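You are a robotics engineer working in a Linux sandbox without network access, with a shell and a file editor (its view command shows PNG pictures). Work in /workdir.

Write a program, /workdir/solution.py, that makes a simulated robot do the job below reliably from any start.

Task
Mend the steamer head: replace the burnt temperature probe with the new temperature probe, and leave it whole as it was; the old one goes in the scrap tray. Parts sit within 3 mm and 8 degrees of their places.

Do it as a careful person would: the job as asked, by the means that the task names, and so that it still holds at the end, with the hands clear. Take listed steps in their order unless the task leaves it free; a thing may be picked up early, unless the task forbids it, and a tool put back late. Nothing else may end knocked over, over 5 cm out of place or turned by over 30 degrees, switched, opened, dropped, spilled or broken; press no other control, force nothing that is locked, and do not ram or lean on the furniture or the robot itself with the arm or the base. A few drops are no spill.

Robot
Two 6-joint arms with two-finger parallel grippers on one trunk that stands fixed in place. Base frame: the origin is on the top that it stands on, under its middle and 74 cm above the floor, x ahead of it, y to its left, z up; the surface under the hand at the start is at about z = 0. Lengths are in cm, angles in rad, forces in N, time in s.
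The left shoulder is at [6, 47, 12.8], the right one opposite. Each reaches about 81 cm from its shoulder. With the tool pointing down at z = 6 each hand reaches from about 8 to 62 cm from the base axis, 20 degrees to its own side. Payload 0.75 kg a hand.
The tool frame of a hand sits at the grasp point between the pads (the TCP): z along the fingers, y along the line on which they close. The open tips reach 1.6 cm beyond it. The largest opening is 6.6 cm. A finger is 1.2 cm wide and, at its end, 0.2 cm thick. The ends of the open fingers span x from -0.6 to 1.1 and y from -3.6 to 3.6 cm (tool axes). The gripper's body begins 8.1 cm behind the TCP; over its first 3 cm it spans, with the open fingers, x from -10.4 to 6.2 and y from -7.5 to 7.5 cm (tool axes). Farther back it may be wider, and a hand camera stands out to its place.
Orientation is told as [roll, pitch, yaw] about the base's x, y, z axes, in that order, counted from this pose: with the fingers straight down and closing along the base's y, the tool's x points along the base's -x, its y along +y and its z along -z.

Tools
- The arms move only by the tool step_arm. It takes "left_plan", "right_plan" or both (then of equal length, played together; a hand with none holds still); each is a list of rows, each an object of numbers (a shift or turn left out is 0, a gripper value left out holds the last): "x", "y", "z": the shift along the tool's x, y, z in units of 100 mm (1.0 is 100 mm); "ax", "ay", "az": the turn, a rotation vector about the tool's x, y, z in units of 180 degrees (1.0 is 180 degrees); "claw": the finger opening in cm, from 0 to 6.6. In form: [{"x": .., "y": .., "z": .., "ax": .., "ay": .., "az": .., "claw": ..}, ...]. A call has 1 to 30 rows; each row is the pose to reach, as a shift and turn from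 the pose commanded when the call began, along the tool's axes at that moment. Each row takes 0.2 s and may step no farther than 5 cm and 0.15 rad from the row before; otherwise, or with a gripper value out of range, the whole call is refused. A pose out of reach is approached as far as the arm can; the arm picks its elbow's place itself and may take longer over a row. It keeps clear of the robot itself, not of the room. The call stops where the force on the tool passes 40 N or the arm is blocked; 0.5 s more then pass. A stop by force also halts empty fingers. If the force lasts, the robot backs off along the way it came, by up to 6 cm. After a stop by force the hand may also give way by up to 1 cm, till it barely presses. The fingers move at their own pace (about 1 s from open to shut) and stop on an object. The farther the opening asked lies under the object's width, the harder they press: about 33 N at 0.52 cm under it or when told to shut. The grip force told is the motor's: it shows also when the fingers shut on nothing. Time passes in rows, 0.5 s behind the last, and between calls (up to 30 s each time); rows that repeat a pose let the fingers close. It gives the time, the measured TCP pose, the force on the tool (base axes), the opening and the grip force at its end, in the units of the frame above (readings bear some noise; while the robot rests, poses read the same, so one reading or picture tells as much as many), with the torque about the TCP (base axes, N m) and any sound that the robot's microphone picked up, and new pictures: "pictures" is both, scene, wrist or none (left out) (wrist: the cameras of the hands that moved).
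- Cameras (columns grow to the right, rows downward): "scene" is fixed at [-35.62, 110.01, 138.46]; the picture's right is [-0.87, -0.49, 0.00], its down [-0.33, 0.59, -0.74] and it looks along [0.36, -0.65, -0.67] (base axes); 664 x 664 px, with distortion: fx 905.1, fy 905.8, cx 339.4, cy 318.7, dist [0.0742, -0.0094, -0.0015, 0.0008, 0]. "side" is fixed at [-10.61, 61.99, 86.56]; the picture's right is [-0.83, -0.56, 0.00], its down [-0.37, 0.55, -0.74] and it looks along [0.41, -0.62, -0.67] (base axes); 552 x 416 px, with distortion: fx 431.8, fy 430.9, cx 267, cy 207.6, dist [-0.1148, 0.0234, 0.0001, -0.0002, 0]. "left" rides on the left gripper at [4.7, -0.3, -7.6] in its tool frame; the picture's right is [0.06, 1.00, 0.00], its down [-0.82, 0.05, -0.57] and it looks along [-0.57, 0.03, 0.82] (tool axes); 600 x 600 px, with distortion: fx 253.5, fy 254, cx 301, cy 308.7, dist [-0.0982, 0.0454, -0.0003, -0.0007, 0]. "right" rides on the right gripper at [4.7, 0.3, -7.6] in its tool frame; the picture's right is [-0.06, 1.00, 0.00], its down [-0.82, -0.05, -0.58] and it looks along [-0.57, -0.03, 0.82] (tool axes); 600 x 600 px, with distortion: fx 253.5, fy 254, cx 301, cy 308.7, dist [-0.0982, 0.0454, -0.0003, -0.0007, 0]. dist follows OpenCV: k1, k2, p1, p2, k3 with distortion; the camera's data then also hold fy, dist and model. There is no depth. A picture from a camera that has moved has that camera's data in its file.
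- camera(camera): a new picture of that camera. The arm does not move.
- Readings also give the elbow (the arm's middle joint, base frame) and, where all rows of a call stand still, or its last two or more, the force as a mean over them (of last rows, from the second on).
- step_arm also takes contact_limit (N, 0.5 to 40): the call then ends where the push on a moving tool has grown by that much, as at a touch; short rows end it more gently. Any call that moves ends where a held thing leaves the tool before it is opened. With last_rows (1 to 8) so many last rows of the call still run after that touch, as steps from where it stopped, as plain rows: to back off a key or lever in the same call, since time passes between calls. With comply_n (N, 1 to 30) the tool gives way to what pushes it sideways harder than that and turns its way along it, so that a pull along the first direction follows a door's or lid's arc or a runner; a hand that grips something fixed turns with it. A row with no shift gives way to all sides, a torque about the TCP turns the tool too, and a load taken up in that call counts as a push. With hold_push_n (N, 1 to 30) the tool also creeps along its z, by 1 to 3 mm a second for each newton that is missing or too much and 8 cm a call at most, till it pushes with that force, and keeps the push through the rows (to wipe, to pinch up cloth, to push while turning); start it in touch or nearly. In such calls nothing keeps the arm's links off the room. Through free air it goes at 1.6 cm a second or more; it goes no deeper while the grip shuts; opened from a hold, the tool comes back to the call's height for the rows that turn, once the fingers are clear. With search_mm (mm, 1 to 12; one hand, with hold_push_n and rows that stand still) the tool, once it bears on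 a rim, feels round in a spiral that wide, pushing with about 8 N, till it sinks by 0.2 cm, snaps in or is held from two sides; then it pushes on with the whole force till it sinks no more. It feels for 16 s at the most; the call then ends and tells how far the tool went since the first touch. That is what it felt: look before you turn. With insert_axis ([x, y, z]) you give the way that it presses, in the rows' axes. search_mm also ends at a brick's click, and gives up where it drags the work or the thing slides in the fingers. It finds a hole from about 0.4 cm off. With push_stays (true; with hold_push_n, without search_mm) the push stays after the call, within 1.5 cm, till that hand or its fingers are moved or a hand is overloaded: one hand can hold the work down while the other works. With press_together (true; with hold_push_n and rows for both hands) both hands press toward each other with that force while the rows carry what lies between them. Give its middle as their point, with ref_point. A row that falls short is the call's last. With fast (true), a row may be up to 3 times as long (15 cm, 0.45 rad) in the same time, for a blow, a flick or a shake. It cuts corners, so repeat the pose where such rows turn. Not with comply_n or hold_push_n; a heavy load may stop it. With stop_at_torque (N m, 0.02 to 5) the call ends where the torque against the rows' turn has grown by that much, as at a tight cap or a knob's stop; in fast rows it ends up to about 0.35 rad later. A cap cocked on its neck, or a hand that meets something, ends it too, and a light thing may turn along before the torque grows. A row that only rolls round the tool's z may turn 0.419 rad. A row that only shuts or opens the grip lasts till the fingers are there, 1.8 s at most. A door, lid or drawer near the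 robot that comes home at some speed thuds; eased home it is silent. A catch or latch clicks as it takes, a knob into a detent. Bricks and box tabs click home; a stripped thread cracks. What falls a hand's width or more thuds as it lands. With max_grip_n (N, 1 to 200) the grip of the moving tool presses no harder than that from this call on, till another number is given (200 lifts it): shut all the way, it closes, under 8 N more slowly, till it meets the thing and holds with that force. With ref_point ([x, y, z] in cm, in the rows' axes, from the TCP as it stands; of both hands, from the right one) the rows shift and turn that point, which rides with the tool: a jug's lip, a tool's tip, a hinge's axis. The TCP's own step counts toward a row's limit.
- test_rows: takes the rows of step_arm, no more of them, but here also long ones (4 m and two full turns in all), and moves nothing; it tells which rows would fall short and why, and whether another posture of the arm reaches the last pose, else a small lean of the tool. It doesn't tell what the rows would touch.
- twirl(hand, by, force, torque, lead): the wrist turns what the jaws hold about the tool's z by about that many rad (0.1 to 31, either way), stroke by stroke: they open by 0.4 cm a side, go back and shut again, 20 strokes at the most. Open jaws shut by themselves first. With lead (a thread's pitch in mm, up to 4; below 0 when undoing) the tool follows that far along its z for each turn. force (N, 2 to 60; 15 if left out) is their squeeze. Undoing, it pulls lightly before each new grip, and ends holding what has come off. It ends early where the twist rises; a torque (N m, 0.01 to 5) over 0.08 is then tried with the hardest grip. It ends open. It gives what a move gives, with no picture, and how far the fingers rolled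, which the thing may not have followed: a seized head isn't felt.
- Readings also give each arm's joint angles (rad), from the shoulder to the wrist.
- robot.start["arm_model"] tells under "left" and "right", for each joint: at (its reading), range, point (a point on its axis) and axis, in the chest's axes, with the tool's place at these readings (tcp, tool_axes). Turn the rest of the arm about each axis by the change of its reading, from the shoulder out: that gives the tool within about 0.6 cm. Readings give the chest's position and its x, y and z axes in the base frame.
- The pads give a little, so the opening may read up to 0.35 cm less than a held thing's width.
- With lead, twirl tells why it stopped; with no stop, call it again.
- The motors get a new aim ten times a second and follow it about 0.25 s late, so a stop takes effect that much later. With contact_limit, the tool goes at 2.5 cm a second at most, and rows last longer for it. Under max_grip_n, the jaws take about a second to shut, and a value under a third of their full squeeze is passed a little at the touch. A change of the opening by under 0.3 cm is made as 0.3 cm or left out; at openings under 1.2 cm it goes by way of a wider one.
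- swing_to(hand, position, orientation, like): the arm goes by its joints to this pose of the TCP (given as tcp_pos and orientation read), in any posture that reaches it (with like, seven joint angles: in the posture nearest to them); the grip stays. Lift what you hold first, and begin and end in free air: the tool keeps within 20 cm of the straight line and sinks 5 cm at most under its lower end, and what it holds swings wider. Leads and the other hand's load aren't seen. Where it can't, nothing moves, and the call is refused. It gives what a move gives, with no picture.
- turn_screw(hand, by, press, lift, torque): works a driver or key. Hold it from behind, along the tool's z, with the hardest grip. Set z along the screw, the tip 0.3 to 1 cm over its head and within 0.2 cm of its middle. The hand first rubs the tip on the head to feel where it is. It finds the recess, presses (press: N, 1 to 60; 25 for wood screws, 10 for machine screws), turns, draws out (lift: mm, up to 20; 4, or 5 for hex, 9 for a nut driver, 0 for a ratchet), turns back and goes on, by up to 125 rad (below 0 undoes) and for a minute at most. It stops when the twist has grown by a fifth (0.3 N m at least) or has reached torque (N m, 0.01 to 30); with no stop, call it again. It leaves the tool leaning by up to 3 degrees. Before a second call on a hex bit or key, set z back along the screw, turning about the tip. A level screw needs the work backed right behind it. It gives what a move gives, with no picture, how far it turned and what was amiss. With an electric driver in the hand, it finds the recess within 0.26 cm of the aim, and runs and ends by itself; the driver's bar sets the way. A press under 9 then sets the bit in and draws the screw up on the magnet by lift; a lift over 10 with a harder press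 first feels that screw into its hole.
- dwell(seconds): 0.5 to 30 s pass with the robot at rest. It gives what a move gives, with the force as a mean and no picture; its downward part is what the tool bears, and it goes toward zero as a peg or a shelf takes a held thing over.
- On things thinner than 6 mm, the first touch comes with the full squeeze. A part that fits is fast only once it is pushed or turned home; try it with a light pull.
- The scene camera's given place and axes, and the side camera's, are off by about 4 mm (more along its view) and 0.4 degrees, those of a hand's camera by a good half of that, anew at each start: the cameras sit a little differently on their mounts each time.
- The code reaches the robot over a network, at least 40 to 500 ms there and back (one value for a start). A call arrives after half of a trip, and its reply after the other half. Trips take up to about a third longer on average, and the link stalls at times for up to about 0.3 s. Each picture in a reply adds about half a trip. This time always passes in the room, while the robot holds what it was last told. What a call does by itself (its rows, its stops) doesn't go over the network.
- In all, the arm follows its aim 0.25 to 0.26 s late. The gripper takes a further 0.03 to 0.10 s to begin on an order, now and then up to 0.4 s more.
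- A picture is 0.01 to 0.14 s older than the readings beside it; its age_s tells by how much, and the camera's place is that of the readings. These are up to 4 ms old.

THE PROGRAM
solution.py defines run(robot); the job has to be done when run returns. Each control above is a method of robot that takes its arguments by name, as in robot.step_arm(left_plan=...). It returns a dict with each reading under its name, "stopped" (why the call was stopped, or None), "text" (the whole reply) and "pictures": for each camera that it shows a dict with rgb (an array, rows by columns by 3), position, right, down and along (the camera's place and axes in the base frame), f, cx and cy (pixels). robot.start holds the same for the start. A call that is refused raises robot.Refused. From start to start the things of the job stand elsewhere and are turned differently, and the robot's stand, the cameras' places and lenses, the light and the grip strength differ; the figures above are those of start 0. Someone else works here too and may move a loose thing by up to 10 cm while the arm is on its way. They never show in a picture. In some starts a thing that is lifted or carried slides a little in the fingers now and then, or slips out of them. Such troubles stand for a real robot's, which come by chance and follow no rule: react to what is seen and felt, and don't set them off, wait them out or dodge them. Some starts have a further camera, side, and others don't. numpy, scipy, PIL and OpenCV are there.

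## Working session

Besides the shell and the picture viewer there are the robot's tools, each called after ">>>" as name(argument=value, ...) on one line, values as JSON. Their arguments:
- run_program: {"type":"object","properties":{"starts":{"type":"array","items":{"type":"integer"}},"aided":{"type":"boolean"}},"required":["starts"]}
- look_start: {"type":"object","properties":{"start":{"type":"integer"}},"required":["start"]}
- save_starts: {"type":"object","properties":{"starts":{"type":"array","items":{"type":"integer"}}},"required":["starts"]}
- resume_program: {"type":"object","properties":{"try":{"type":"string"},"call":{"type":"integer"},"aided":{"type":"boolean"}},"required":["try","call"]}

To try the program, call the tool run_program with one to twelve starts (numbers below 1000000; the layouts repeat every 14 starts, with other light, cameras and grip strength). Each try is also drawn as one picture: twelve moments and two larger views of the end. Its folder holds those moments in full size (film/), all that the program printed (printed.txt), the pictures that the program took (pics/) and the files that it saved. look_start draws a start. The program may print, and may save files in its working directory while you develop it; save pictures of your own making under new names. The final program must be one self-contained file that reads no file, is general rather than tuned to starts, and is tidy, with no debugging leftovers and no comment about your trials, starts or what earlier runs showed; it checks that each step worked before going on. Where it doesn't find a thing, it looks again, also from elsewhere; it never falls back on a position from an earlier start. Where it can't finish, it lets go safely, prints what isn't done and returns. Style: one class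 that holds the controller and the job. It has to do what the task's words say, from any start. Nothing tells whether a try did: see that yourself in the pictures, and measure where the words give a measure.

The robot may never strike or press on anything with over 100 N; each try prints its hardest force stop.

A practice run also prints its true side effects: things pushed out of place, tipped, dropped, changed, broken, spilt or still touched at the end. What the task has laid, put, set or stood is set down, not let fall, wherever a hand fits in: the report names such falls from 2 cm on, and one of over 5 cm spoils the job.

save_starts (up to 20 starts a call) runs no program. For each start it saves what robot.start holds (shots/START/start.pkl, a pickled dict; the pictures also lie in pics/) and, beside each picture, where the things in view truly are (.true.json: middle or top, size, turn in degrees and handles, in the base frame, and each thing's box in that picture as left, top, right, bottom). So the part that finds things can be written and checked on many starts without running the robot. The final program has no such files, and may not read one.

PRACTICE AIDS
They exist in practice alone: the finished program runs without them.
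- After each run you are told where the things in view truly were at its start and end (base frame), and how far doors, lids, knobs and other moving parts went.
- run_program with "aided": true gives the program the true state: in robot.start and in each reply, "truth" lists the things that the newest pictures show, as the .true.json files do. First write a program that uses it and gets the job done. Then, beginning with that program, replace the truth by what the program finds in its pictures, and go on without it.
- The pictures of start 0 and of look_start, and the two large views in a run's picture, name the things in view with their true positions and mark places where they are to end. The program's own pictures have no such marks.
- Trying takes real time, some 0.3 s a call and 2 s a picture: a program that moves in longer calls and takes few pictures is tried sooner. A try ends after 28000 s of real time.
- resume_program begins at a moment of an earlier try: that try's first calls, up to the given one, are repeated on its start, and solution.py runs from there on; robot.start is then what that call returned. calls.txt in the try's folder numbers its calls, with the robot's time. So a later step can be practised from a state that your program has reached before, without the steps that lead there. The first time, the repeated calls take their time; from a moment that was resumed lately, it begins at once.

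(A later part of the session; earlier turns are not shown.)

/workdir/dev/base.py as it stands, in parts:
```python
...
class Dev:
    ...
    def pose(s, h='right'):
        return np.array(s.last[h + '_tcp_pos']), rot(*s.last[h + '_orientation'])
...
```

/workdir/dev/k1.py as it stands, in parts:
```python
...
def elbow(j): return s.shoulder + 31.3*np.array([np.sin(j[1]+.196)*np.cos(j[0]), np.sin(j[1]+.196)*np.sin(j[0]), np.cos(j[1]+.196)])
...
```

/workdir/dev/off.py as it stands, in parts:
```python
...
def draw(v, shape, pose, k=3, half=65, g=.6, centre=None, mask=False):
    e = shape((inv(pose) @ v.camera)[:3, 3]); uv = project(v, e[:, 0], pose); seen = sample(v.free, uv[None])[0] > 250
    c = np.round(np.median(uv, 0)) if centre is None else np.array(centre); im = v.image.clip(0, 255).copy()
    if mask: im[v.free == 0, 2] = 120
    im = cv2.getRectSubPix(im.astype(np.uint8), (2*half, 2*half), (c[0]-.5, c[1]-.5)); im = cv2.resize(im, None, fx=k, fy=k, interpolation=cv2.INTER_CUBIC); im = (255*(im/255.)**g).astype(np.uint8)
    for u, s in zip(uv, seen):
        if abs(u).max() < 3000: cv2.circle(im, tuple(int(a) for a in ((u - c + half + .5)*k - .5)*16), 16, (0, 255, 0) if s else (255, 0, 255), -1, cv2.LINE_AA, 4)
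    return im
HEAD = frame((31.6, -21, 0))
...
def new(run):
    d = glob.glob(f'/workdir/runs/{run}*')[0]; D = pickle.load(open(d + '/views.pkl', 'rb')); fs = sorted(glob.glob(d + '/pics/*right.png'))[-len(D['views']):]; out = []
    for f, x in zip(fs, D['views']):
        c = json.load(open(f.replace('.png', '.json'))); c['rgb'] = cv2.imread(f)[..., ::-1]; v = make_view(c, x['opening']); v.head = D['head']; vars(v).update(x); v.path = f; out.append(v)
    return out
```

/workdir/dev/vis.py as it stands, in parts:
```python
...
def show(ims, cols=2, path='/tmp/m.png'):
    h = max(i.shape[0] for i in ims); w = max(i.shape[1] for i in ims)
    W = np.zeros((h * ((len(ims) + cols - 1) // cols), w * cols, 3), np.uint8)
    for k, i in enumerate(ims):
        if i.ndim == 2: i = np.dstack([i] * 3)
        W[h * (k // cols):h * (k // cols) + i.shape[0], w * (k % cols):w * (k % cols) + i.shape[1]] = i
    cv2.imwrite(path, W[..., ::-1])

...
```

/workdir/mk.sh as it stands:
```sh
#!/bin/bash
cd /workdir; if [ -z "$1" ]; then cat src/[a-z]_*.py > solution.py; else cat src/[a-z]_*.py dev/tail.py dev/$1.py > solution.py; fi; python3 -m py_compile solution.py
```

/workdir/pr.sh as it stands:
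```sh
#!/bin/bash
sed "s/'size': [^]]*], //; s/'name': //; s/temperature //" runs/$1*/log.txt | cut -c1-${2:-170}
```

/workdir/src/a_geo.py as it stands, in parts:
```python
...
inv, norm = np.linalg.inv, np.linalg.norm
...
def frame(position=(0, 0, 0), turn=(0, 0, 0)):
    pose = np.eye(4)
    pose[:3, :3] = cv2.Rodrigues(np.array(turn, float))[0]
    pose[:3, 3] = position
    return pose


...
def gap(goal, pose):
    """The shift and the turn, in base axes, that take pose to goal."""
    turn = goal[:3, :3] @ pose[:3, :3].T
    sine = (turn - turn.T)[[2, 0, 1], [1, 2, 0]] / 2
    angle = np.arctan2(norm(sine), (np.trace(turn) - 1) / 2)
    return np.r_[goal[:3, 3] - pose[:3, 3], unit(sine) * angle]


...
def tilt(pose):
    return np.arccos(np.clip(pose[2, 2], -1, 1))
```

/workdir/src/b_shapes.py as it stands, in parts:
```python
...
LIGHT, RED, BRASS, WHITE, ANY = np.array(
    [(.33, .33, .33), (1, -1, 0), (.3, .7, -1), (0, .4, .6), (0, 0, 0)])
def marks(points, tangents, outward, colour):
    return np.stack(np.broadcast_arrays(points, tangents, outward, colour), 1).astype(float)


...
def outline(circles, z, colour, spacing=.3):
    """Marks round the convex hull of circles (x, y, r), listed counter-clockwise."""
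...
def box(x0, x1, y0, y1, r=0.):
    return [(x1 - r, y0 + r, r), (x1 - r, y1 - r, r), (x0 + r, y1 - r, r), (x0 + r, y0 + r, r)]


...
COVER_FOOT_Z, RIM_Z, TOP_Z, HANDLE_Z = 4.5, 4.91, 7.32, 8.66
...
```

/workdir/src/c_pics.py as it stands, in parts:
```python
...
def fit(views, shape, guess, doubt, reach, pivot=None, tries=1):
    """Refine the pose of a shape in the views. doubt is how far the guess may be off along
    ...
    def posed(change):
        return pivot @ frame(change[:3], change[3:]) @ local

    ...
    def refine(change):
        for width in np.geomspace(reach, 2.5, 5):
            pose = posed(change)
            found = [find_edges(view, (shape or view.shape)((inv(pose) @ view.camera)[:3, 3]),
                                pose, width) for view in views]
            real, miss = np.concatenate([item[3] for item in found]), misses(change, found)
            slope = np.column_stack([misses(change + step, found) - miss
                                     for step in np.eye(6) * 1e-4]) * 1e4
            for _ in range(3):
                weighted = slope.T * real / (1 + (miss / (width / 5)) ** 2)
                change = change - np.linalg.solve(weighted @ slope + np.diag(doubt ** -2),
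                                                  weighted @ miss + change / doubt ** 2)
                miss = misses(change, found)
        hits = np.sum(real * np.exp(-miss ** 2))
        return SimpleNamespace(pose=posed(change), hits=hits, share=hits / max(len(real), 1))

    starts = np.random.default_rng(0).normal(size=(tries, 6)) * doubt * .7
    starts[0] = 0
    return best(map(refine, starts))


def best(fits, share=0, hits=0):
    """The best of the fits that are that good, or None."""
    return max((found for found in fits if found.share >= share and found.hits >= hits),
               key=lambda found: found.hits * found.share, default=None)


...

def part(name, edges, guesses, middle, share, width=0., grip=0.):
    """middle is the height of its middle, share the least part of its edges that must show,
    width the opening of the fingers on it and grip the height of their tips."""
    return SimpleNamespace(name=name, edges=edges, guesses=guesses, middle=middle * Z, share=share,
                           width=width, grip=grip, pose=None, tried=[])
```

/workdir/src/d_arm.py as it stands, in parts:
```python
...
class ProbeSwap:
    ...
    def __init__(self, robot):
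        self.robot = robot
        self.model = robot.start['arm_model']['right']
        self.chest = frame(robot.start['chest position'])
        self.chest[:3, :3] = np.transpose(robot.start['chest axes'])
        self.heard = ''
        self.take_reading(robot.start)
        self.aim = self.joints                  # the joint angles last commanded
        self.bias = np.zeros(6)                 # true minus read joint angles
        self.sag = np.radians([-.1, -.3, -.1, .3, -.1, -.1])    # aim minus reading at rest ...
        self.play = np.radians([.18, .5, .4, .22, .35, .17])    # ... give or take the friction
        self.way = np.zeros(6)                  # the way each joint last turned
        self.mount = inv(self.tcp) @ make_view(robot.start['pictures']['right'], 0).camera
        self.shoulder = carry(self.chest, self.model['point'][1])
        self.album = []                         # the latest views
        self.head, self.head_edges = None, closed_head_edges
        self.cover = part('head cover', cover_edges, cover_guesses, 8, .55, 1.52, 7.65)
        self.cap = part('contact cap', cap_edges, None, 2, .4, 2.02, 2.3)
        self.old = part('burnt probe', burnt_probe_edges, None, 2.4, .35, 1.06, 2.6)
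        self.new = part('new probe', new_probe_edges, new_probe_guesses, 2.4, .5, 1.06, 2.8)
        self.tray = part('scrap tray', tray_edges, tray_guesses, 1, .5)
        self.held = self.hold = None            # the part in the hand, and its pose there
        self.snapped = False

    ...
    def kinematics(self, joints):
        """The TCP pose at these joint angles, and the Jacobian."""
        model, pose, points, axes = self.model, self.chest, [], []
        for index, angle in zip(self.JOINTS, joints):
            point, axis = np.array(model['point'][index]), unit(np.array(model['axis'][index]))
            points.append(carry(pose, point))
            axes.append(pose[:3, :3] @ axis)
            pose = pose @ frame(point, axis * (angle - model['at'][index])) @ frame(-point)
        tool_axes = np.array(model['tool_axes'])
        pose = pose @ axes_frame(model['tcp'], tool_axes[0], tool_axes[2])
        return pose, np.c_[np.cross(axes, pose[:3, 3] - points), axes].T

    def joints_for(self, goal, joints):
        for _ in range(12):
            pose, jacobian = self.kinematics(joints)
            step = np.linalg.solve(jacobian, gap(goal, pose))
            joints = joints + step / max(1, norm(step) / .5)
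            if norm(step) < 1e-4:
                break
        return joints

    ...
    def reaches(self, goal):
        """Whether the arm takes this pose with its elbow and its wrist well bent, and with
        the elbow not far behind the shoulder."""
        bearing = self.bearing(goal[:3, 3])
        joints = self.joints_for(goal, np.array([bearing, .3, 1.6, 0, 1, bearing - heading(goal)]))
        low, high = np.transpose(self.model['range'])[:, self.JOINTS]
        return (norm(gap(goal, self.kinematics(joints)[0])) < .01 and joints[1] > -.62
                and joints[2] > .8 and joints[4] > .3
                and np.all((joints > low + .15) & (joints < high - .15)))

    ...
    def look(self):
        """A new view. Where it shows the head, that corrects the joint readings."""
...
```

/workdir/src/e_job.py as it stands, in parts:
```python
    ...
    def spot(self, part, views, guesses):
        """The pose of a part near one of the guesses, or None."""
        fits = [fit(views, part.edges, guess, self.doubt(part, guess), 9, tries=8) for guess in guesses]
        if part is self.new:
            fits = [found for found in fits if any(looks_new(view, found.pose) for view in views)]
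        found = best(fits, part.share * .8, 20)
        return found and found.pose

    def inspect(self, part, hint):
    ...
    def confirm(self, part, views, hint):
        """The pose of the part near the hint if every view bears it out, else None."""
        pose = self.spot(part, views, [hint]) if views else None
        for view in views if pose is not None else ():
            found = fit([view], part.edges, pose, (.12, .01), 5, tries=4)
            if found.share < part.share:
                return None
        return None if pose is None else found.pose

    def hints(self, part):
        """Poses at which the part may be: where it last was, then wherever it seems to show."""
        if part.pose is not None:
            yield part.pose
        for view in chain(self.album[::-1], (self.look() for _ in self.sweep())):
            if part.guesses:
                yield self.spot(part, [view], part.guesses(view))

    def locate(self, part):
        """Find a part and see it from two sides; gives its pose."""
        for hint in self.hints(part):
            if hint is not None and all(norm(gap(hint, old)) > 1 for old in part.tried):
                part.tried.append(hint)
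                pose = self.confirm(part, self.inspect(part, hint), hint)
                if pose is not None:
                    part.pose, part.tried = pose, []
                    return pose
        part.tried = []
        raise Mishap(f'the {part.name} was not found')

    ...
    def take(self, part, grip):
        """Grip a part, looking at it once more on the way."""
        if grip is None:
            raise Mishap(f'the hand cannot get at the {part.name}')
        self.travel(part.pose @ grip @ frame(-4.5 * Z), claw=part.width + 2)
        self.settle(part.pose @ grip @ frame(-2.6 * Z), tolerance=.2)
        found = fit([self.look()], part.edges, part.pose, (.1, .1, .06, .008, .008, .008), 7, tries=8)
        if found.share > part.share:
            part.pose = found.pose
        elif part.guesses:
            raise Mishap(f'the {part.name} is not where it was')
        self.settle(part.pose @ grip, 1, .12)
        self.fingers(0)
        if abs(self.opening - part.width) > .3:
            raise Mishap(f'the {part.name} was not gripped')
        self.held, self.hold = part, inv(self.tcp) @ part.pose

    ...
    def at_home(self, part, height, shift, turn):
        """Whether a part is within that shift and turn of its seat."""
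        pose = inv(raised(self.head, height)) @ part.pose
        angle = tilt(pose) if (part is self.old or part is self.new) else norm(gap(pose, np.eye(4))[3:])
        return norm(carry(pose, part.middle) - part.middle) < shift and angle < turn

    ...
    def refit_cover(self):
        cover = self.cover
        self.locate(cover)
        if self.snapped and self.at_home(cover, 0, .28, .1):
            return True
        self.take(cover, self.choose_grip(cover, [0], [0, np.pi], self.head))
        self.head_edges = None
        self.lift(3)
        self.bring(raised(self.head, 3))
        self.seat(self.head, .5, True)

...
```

View /tmp/m.png

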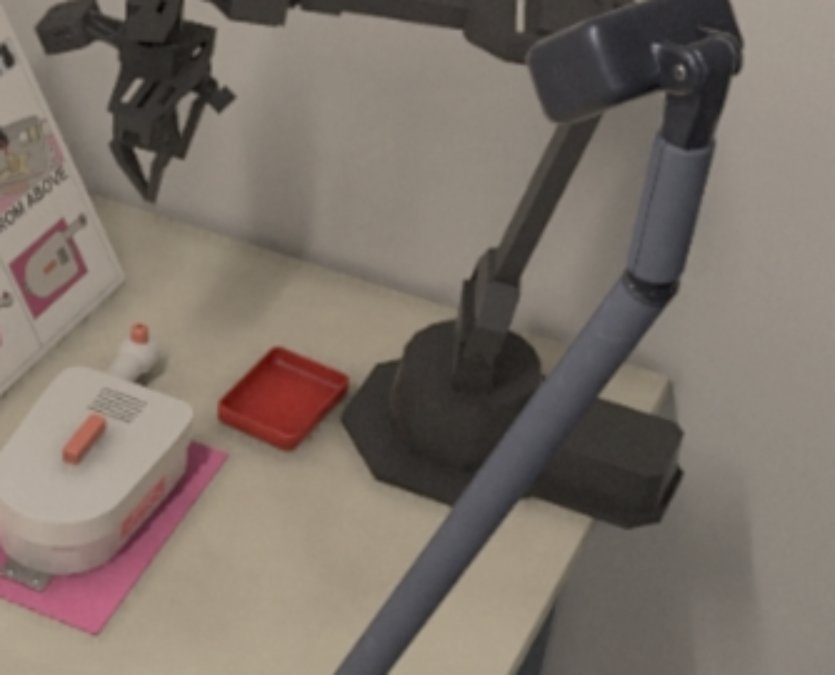

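```bash
cd /workdir/dev && cat > c1.py <<'E'
from off import *
def vents(kind):
    ys = -7.614 + .593*np.arange(6)
    if kind == 0: return np.concatenate([outline(box(-2.18, 2.18, y-.108, y+.108), TOP_Z, -LIGHT, .4) for y in ys])
    if kind == 1: return np.concatenate([outline(box(-2.18, 2.18, y-.108, y+.108), TOP_Z, -LIGHT, 1.2) for y in ys])
    if kind == 2:
        return outline(box(-2.18, 2.18, ys[0]-.108, ys[-1]+.108), TOP_Z, -LIGHT, .4)
    if kind == 3:
        e = outline(box(-2.18, 2.18, ys[0]-.108, ys[-1]+.108), TOP_Z, -LIGHT, .4); return e[abs(e[:,2,1])>.9]
cases=[]
for run,ns in (('013_start2',(199,229)),('013_start3',(35,218)),('013_start5',(36,205)),('013_start7',(35,209))):
    V=new(run)
    for n in ns:
        i=max(k for k,v in enumerate(V) if v.n<=n); t=next(t for t in V[i].truth if t['name']=='head cover')
        T=V[i].head@inv(HEAD)@frame(t['centre'],np.radians(t['yaw']+90)*Z)@frame((0,-.3,-6.7)); cases.append((V[i-1:i+1],T))
rng=np.random.default_rng(1); P=rng.normal(size=(3,6))*[.4,.4,.4,.02,.02,.03]
for kind in (0,1,3):
    VENTS=vents(kind); res=[]
    for vs,T in cases:
        for p in P:
            f=fit(vs,cover_edges,T@frame(p[:3],p[3:]),(.6,.6,.8,.15,.15,.12),9,tries=8)
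            g=fit(vs[1:],cover_edges,f.pose,(.12,.01),5,tries=4)
            res.append((gap(g.pose@frame((0,0,8)),T@frame((0,0,8)))[1],np.degrees(tilt(g.pose)),g.share))
    print(kind); print(np.array(res).T.round(1))
E
python3 c1.py
```

```text
0
[[ 0.4  0.4  0.4  0.   0.   0.6  0.3  0.3  0.3 -0.2  0.4 -0.2  0.3  0.3  0.3 -0.2 -0.2 -0.2  0.6 -0.   0.6  0.   0.   0. ]
 [ 1.6  1.6  1.6  0.2  0.2  1.4  1.7  1.7  1.7  0.1  1.7  0.1  1.7  1.7  1.7  0.2  0.1  0.1  1.6  0.   1.6  0.2  0.2  0.2]
 [ 0.8  0.8  0.8  0.9  0.9  0.7  0.7  0.7  0.7  0.9  0.7  0.9  0.7  0.7  0.7  0.9  0.9  0.9  0.7  0.9  0.7  0.9  0.9  0.9]]
1
[[ 0.4  0.4  0.4  0.   0.   0.6  0.3  0.3  0.3 -0.2  0.4 -0.2  0.3  0.3  0.3 -0.2 -0.2 -0.2  0.6 -0.   0.6  0.   0.   0. ]
 [ 1.6  1.6  1.6  0.2  0.2  1.4  1.7  1.7  1.7  0.1  1.7  0.1  1.7  1.7  1.7  0.2  0.1  0.1  1.6  0.   1.6  0.2  0.2  0.2]
 [ 0.8  0.8  0.8  0.9  0.9  0.7  0.7  0.7  0.7  0.9  0.7  0.9  0.7  0.7  0.7  0.9  0.9  0.9  0.7  0.9  0.7  0.9  0.9  0.9]]
3
[[ 0.4  0.4  0.4  0.   0.   0.6  0.3  0.3  0.3 -0.2  0.4 -0.2  0.3  0.3  0.3 -0.2 -0.2 -0.2  0.6 -0.   0.6  0.   0.   0. ]
 [ 1.6  1.6  1.6  0.2  0.2  1.4  1.7  1.7  1.7  0.1  1.7  0.1  1.7  1.7  1.7  0.2  0.1  0.1  1.6  0.   1.6  0.2  0.2  0.2]
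 [ 0.8  0.8  0.8  0.9  0.9  0.7  0.7  0.7  0.7  0.9  0.7  0.9  0.7  0.7  0.7  0.9  0.9  0.9  0.7  0.9  0.7  0.9  0.9  0.9]]
```

```bash
cd /workdir/dev && sed -i 's/^from off import \*/from off import *\nimport off/; s/VENTS=vents(kind); res/off.VENTS=vents(kind); res/' c1.py && cat >> c1.py <<'E'
off.VENTS=vents(0); vs,T=cases[0]; f=fit(vs,cover_edges,T,(.6,.6,.8,.15,.15,.12),9,tries=8); print(f.share)
show([draw(v,cover_edges,f.pose,k=1,half=250,g=1) for v in vs],2)
E
python3 c1.py
```

```text
0
[[ 0.4  0.4  0.4  0.   0.   0.6  0.3  0.3  0.3 -0.2  0.4 -0.2  0.3  0.3  0.3 -0.2 -0.2 -0.2  0.6 -0.   0.6  0.   0.   0. ]
 [ 1.6  1.6  1.6  0.2  0.2  1.4  1.7  1.7  1.7  0.1  1.7  0.1  1.7  1.7  1.7  0.2  0.1  0.1  1.6  0.   1.6  0.2  0.2  0.2]
 [ 0.8  0.8  0.8  0.9  0.9  0.7  0.7  0.7  0.7  0.9  0.7  0.9  0.7  0.7  0.7  0.9  0.9  0.9  0.7  0.9  0.7  0.9  0.9  0.9]]
1
[[ 0.4  0.4  0.4  0.   0.6  0.6  0.3  0.3  0.3 -0.2  0.4 -0.2  0.3  0.3  0.3 -0.2 -0.2 -0.2  0.6 -0.   0.6  0.   0.   0. ]
 [ 1.5  1.5  1.5  0.2  1.5  1.2  1.4  1.4  1.4  0.1  1.6  0.1  1.5  1.5  1.5  0.2  0.2  0.1  1.5  0.   1.5  0.1  0.1  0.2]
 [ 0.7  0.7  0.7  0.9  0.7  0.7  0.7  0.7  0.7  0.9  0.7  0.9  0.7  0.7  0.7  0.9  0.9  0.9  0.7  0.9  0.7  0.9  0.9  0.9]]
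3
[[-0.2 -0.2 -0.2  0.   0.6  0.  -0.3  0.3  0.3 -0.2 -0.2 -0.2 -0.3  0.2 -0.3 -0.2 -0.2  0.2 -0.   0.4  0.4  0.   0.   0.5]
 [ 0.2  0.2  0.2  0.   1.3  0.   0.3  1.3  1.3  0.1  0.4  0.1  0.4  1.1  0.4  0.2  0.2  1.2  0.1  0.9  0.8  0.1  0.1  0.8]
 [ 0.9  0.9  0.9  0.9  0.7  0.9  0.9  0.7  0.7  0.9  0.8  0.9  0.9  0.7  0.9  0.9  0.9  0.5  0.9  0.7  0.6  0.9  0.9  0.7]]
0.5083060762714975
```

View /tmp/m.png

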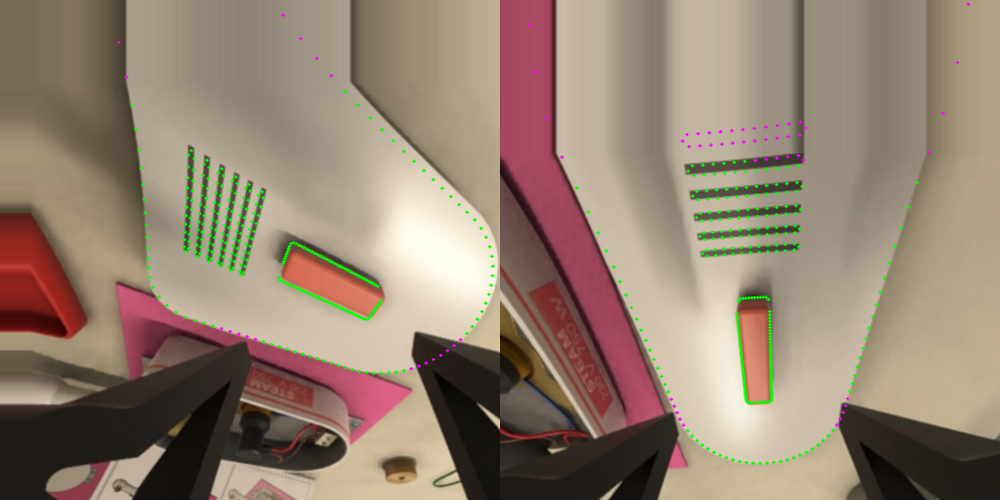

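```bash
cd /workdir/dev && python3 - <<'E'
s=open('c1.py').read()
s=s[:s.index('for kind in (0,1,3)')]+'''
for kind,d,reach,tries in ((0,(.3,.02),9,10),(3,(.3,.02),9,10),(3,(.3,.02),7,10),(1,(.3,.02),9,10)):
    off.VENTS=vents(kind); res=[]
    for vs,T in cases:
        for p in P:
            f=fit(vs,cover_edges,T@frame(p[:3],p[3:]),(.6,.6,.8,.15,.15,.12),9,tries=8)
            g=fit(vs[1:],cover_edges,f.pose,d,reach,tries=tries)
            res.append((gap(g.pose@frame((0,0,8)),T@frame((0,0,8)))[1],g.share))
    print(kind,d,reach); print(np.array(res).T.round(1))
'''
open('c1.py','w').write(s)
E
python3 c1.py
```

```text
0 (0.3, 0.02) 9
[[ 0.4  0.4  0.4  0.   0.   0.6  0.3  0.3  0.3 -0.2  0.4 -0.2  0.3  0.3  0.3 -0.2 -0.2 -0.2  0.6 -0.   0.6  0.   0.   0. ]
 [ 0.8  0.8  0.8  0.9  0.9  0.8  0.7  0.7  0.7  0.9  0.7  0.9  0.7  0.7  0.7  0.9  0.9  0.9  0.7  0.9  0.7  0.9  0.9  0.9]]
3 (0.3, 0.02) 9
[[-0.2 -0.2 -0.2  0.   0.4  0.  -0.3  0.2  0.2 -0.2 -0.2 -0.2 -0.3  0.2 -0.3 -0.2 -0.2 -0.2 -0.   0.4 -0.   0.   0.   0. ]
 [ 0.9  0.9  0.9  0.9  0.7  0.9  0.9  0.7  0.7  0.9  0.9  0.9  0.9  0.7  0.9  0.9  0.9  0.9  0.9  0.7  0.9  0.9  0.9  0.9]]
3 (0.3, 0.02) 7
[[-0.2 -0.2 -0.2  0.   0.4  0.  -0.3  0.2  0.2 -0.2 -0.2 -0.2 -0.3  0.2 -0.3 -0.2 -0.2 -0.2 -0.   0.4  0.4  0.   0.   0. ]
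 [ 0.9  0.9  0.9  0.9  0.7  0.9  0.9  0.7  0.7  0.9  0.9  0.9  0.9  0.7  0.9  0.9  0.9  0.9  0.9  0.7  0.7  0.9  0.9  0.9]]
1 (0.3, 0.02) 9
[[ 0.4  0.4  0.4  0.   0.6  0.6  0.3  0.3  0.3 -0.2  0.4 -0.2  0.3  0.3  0.3 -0.2 -0.2 -0.2  0.6 -0.   0.6  0.   0.   0. ]
 [ 0.7  0.7  0.7  0.9  0.8  0.7  0.7  0.7  0.7  0.9  0.7  0.9  0.7  0.7  0.7  0.9  0.9  0.9  0.7  0.9  0.7  0.9  0.9  0.9]]
```

```bash
cd /workdir/dev && python3 - <<'E'
s=open('c1.py').read()
s=s[:s.index('for kind,d,reach')]+'''
full=vents(0); ends=full[abs(full[:,2,0])>.9]
if not len(ends): ends=np.concatenate([marks(np.c_[np.full(6,sx*2.18),-7.614+.593*np.arange(6),np.full(6,TOP_Z)],Y,sx*X,-LIGHT) for sx in (-1,1)])
for name,a,b in (('none',full[:0],full[:0]),('none-full',full[:0],full),('ends',ends,ends)):
    res=[]
    for vs,T in cases:
        for p in P:
            off.VENTS=a
            f=fit(vs,cover_edges,T@frame(p[:3],p[3:]),(.6,.6,.8,.15,.15,.12),9,tries=8)
            g=fit(vs[1:],cover_edges,f.pose,(.3,.02),7,tries=6)
            off.VENTS=b
            g=fit(vs[1:],cover_edges,g.pose,(.12,.01),4,tries=4)
            e=gap(g.pose@frame((0,0,8)),T@frame((0,0,8)))
            res.append((e[1],e[2],np.degrees(tilt(g.pose)),g.share))
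    print(name); print(np.array(res).T.round(1))
'''
open('c1.py','w').write(s)
E
python3 c1.py
```

```text
none
[[-0.2 -0.2  0.3  0.   0.4  0.  -0.3 -0.3  0.2 -0.2  0.2  0.2 -0.2  0.2  0.2 -0.2 -0.2 -0.2 -0.  -0.  -0.   0.   0.   0.1]
 [ 0.   0.  -0.1 -0.1 -0.2 -0.1  0.2  0.2  0.1  0.1 -0.  -0.   0.1  0.   0.   0.1  0.1  0.1  0.2  0.2  0.2  0.1  0.1  0.1]
 [ 0.2  0.2  1.6  0.1  1.2  0.1  0.3  0.3  1.8  0.2  1.5  1.5  0.3  1.5  1.5  0.1  0.1  0.1  0.2  0.2  0.2  0.1  0.1  0.1]
 [ 0.9  0.9  0.8  0.9  0.8  0.9  0.9  0.9  0.8  0.9  0.8  0.8  0.9  0.8  0.8  0.9  0.9  0.9  0.9  0.9  0.9  0.9  0.9  0.9]]
none-full
[[-0.2 -0.2  0.4  0.   0.6  0.  -0.3 -0.3  0.3 -0.2  0.4  0.4 -0.3  0.3  0.3 -0.2 -0.2 -0.2 -0.  -0.  -0.   0.   0.   0. ]
 [ 0.   0.  -0.1 -0.  -0.2 -0.   0.2  0.2  0.   0.1 -0.1 -0.1  0.1 -0.  -0.   0.1  0.1  0.1  0.2  0.2  0.2  0.1  0.1  0.1]
 [ 0.1  0.1  1.8  0.1  1.7  0.1  0.3  0.3  2.   0.2  1.9  1.9  0.3  1.9  1.9  0.1  0.1  0.1  0.1  0.1  0.1  0.   0.   0.1]
 [ 0.9  0.9  0.8  0.9  0.8  0.9  0.9  0.9  0.7  0.9  0.7  0.7  0.9  0.7  0.7  0.9  0.9  0.9  0.9  0.9  0.9  0.9  0.9  0.9]]
ends
[[-0.2 -0.2  0.3  0.   0.5  0.  -0.2 -0.2  0.2 -0.2  0.2  0.2 -0.2  0.2  0.2 -0.2 -0.2 -0.2 -0.   0.4 -0.   0.   0.   0.4]
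 [ 0.   0.  -0.1 -0.1 -0.2 -0.1  0.2  0.2  0.1  0.1 -0.  -0.   0.1  0.   0.   0.1  0.1  0.1  0.2  0.1  0.2  0.1  0.1  0. ]
 [ 0.2  0.2  1.6  0.1  1.5  0.1  0.3  0.3  1.8  0.2  1.4  1.4  0.3  1.5  1.5  0.1  0.1  0.1  0.2  1.3  0.2  0.1  0.1  1.3]
 [ 0.9  0.9  0.8  0.9  0.8  0.9  0.9  0.9  0.8  0.9  0.8  0.8  0.9  0.8  0.8  0.9  0.9  0.9  0.9  0.8  0.9  0.9  0.9  0.8]]
```

```bash
cd /workdir && python3 - <<'E'
p='src/c_pics.py'; s=open(p).read()
s=s.replace('''        return SimpleNamespace(pose=posed(change), hits=hits, share=hits / max(len(real), 1))

    starts = np.random.default_rng(0).normal(size=(tries, 6)) * doubt * .7
    starts[0] = 0
    return best(map(refine, starts))
''','''        return SimpleNamespace(change=change, pose=posed(change), hits=hits,
                               share=hits / max(len(real), 1))

    starts = np.random.default_rng(0).normal(size=(tries, 6)) * doubt * .7
    starts[0] = 0
    found = best(map(refine, starts))
    if tries > 1 and found.share > .3:
        hops = np.diag(doubt)[:3]
        found = best([found, *map(refine, found.change + np.r_[hops, -hops])])
    return found
''')
open(p,'w').write(s)
s=open('dev/c1.py').read()
s=s[:s.index('full=vents(0)')]+'''
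full=vents(0)
for name,a,d in (('full',full,(.12,.01)),('full',full,(.4,.02)),('none',full[:0],(.4,.02))):
    res=[]
    for vs,T in cases:
        for p in P:
            off.VENTS=a
            f=fit(vs,cover_edges,T@frame(p[:3],p[3:]),(.6,.6,.8,.15,.15,.12),9,tries=4)
            g=fit(vs[1:],cover_edges,f.pose,d,7,tries=2)
            e=gap(g.pose@frame((0,0,8)),T@frame((0,0,8)))
            res.append((e[1],g.share))
    print(name,d); print(np.array(res).T.round(1))
'''
open('dev/c1.py','w').write(s)
E
cd dev; python3 c1.py
```

```text
full (0.12, 0.01)
[[ 0.4  0.4  0.4  0.6  0.6  0.6  0.3  0.3  0.3 -0.2 -0.2 -0.2  0.3  0.3  0.3 -0.2 -0.2 -0.2  0.6  0.6  0.6  0.   0.   0. ]
 [ 0.8  0.8  0.8  0.7  0.7  0.7  0.7  0.7  0.7  0.9  0.9  0.9  0.7  0.7  0.7  0.9  0.9  0.9  0.7  0.7  0.7  0.9  0.9  0.9]]
full (0.4, 0.02)
[[-0.2 -0.2 -0.2  0.   0.   0.  -0.3 -0.3 -0.3 -0.2 -0.2 -0.2 -0.3 -0.3 -0.3 -0.2 -0.2 -0.2 -0.  -0.  -0.   0.   0.   0. ]
 [ 0.9  0.9  0.9  0.9  0.9  0.9  0.9  0.9  0.9  0.9  0.9  0.9  0.9  0.9  0.9  0.9  0.9  0.9  0.9  0.9  0.9  0.9  0.9  0.9]]
none (0.4, 0.02)
[[-0.2 -0.2 -0.2  0.   0.   0.  -0.3 -0.3 -0.3 -0.2 -0.2 -0.2 -0.2 -0.2 -0.2 -0.2 -0.2 -0.2 -0.  -0.  -0.   0.1  0.1  0.1]
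 [ 0.9  0.9  0.9  0.9  0.9  0.9  0.9  0.9  0.9  0.9  0.9  0.9  0.9  0.9  0.9  0.9  0.9  0.9  0.9  0.9  0.9  0.9  0.9  0.9]]
```

```bash
cd /workdir && python3 - <<'E'
def sub(p,*pairs):
    s=open(p).read()
    for a,b in zip(pairs[::2],pairs[1::2]):
        assert s.count(a)>=1,a
        s=s.replace(a,b)
    open(p,'w').write(s)
open('dev/sub.py','w').write('''def sub(p,*pairs):
    p='/workdir/'+p; s=open(p).read()
    for a,b in zip(pairs[::2],pairs[1::2]):
        assert s.count(a)==1,(s.count(a),a)
        s=s.replace(a,b)
    open(p,'w').write(s)
''')
sub('src/d_arm.py',
'"""The TCP pose at these joint angles, and the Jacobian."""','"""The TCP pose at these joint angles, the Jacobian, and where the elbow is."""',
'axes].T\n','axes].T, points[2]\n',
'pose, jacobian = self.kinematics(joints)','pose, jacobian, _ = self.kinematics(joints)',
'''        """Whether the arm takes this pose with its elbow and its wrist well bent, and with
        the elbow not far behind the shoulder."""''','''        """Whether the arm takes this pose with its elbow and its wrist well bent, and with
        the elbow clear of the wall beside the table."""''',
'''        return (norm(gap(goal, self.kinematics(joints)[0])) < .01 and joints[1] > -.62
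                and joints[2] > .8 and joints[4] > .3
                and np.all''','''        pose, _, elbow = self.kinematics(joints)
        return (norm(gap(goal, pose)) < .01 and joints[2] > .8 and joints[4] > .3
                and np.all(elbow[:2] > self.shoulder[:2] - (15, 5.5))
                and np.all''',
"part('head cover', cover_edges, cover_guesses, 8, .55, 1.52, 7.65)","part('head cover', cover_edges, cover_guesses, 8, .55, .4, 1.52, 7.65)",
"None, 2, .4, 2.02","None, 2, .4, .12, 2.02","None, 2.4, .35, 1.06","None, 2.4, .35, .12, 1.06","2.4, .5, 1.06","2.4, .5, .12, 1.06","tray_guesses, 1, .5)","tray_guesses, 1, .5, .4)")
sub('src/c_pics.py','''middle, share, width=0., grip=0.):
    """middle is the height of its middle, share the least part of its edges that must show,
    width the opening of the fingers on it and grip the height of their tips."""''','''middle, share, slack, width=0., grip=0.):
    """middle is the height of its middle, share the least part of its edges that must show,
    slack how far one view may correct its place, width the opening of the fingers on it and
    grip the height of their tips."""''','width=width, grip=grip','slack=slack, width=width, grip=grip')
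sub('src/e_job.py',
'''        """The pose of a part near one of the guesses, or None."""''','''        """The best fit of a part near one of the guesses, or None."""''',
'''        found = best(fits, part.share * .8, 20)
        return found and found.pose
''','''        return best(fits, part.share * .8, 20)
''',
'''        pose = self.spot(part, views, [hint]) if views else None
        for view in views if pose is not None else ():
            found = fit([view], part.edges, pose, (.12, .01), 5, tries=4)
            if found.share < part.share:
                return None
        return None if pose is None else found.pose
''','''        rough = views and self.spot(part, views, [hint])
        if rough:
            fits = [self.refit(part, view, rough.pose) for view in views]
            if min(found.share for found in fits) > part.share:
                return fits[-1].pose

    def refit(self, part, view, pose):
        return fit([view], part.edges, pose, (part.slack, part.slack / 15), 6, tries=4)
''',
'''        """Poses at which the part may be: where it last was, then wherever it seems to show."""
''','''        """Poses at which the part may be: where it last was, where it shows plainly, and
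        last where it seems to show."""
        faint = []
''',
'''            if part.guesses:
                yield self.spot(part, [view], part.guesses(view))
''','''            found = part.guesses and self.spot(part, [view], part.guesses(view))
            if found and found.share > part.share + .08 and found.hits > 35:
                yield found.pose
            elif found:
                faint.append(found)
        for found in sorted(faint, key=lambda found: -found.hits * found.share)[:5]:
            yield found.pose
''',
"if hint is not None and all(norm","if all(norm",
"found = fit([self.look()], part.edges, part.pose, (.1, .1, .06, .008, .008, .008), 7, tries=8)","found = self.refit(part, self.look(), part.pose)",
"self.at_home(cover, 0, .28, .1)","self.at_home(cover, 0, .6, .1)",
)
E
./mk.sh y2; cat > tr.sh <<'E'
#!/bin/bash
/workdir/pr.sh $1 ${2:-150} | grep -v "fix jump"
E
chmod +x tr.sh
```

```text
(no output)
```

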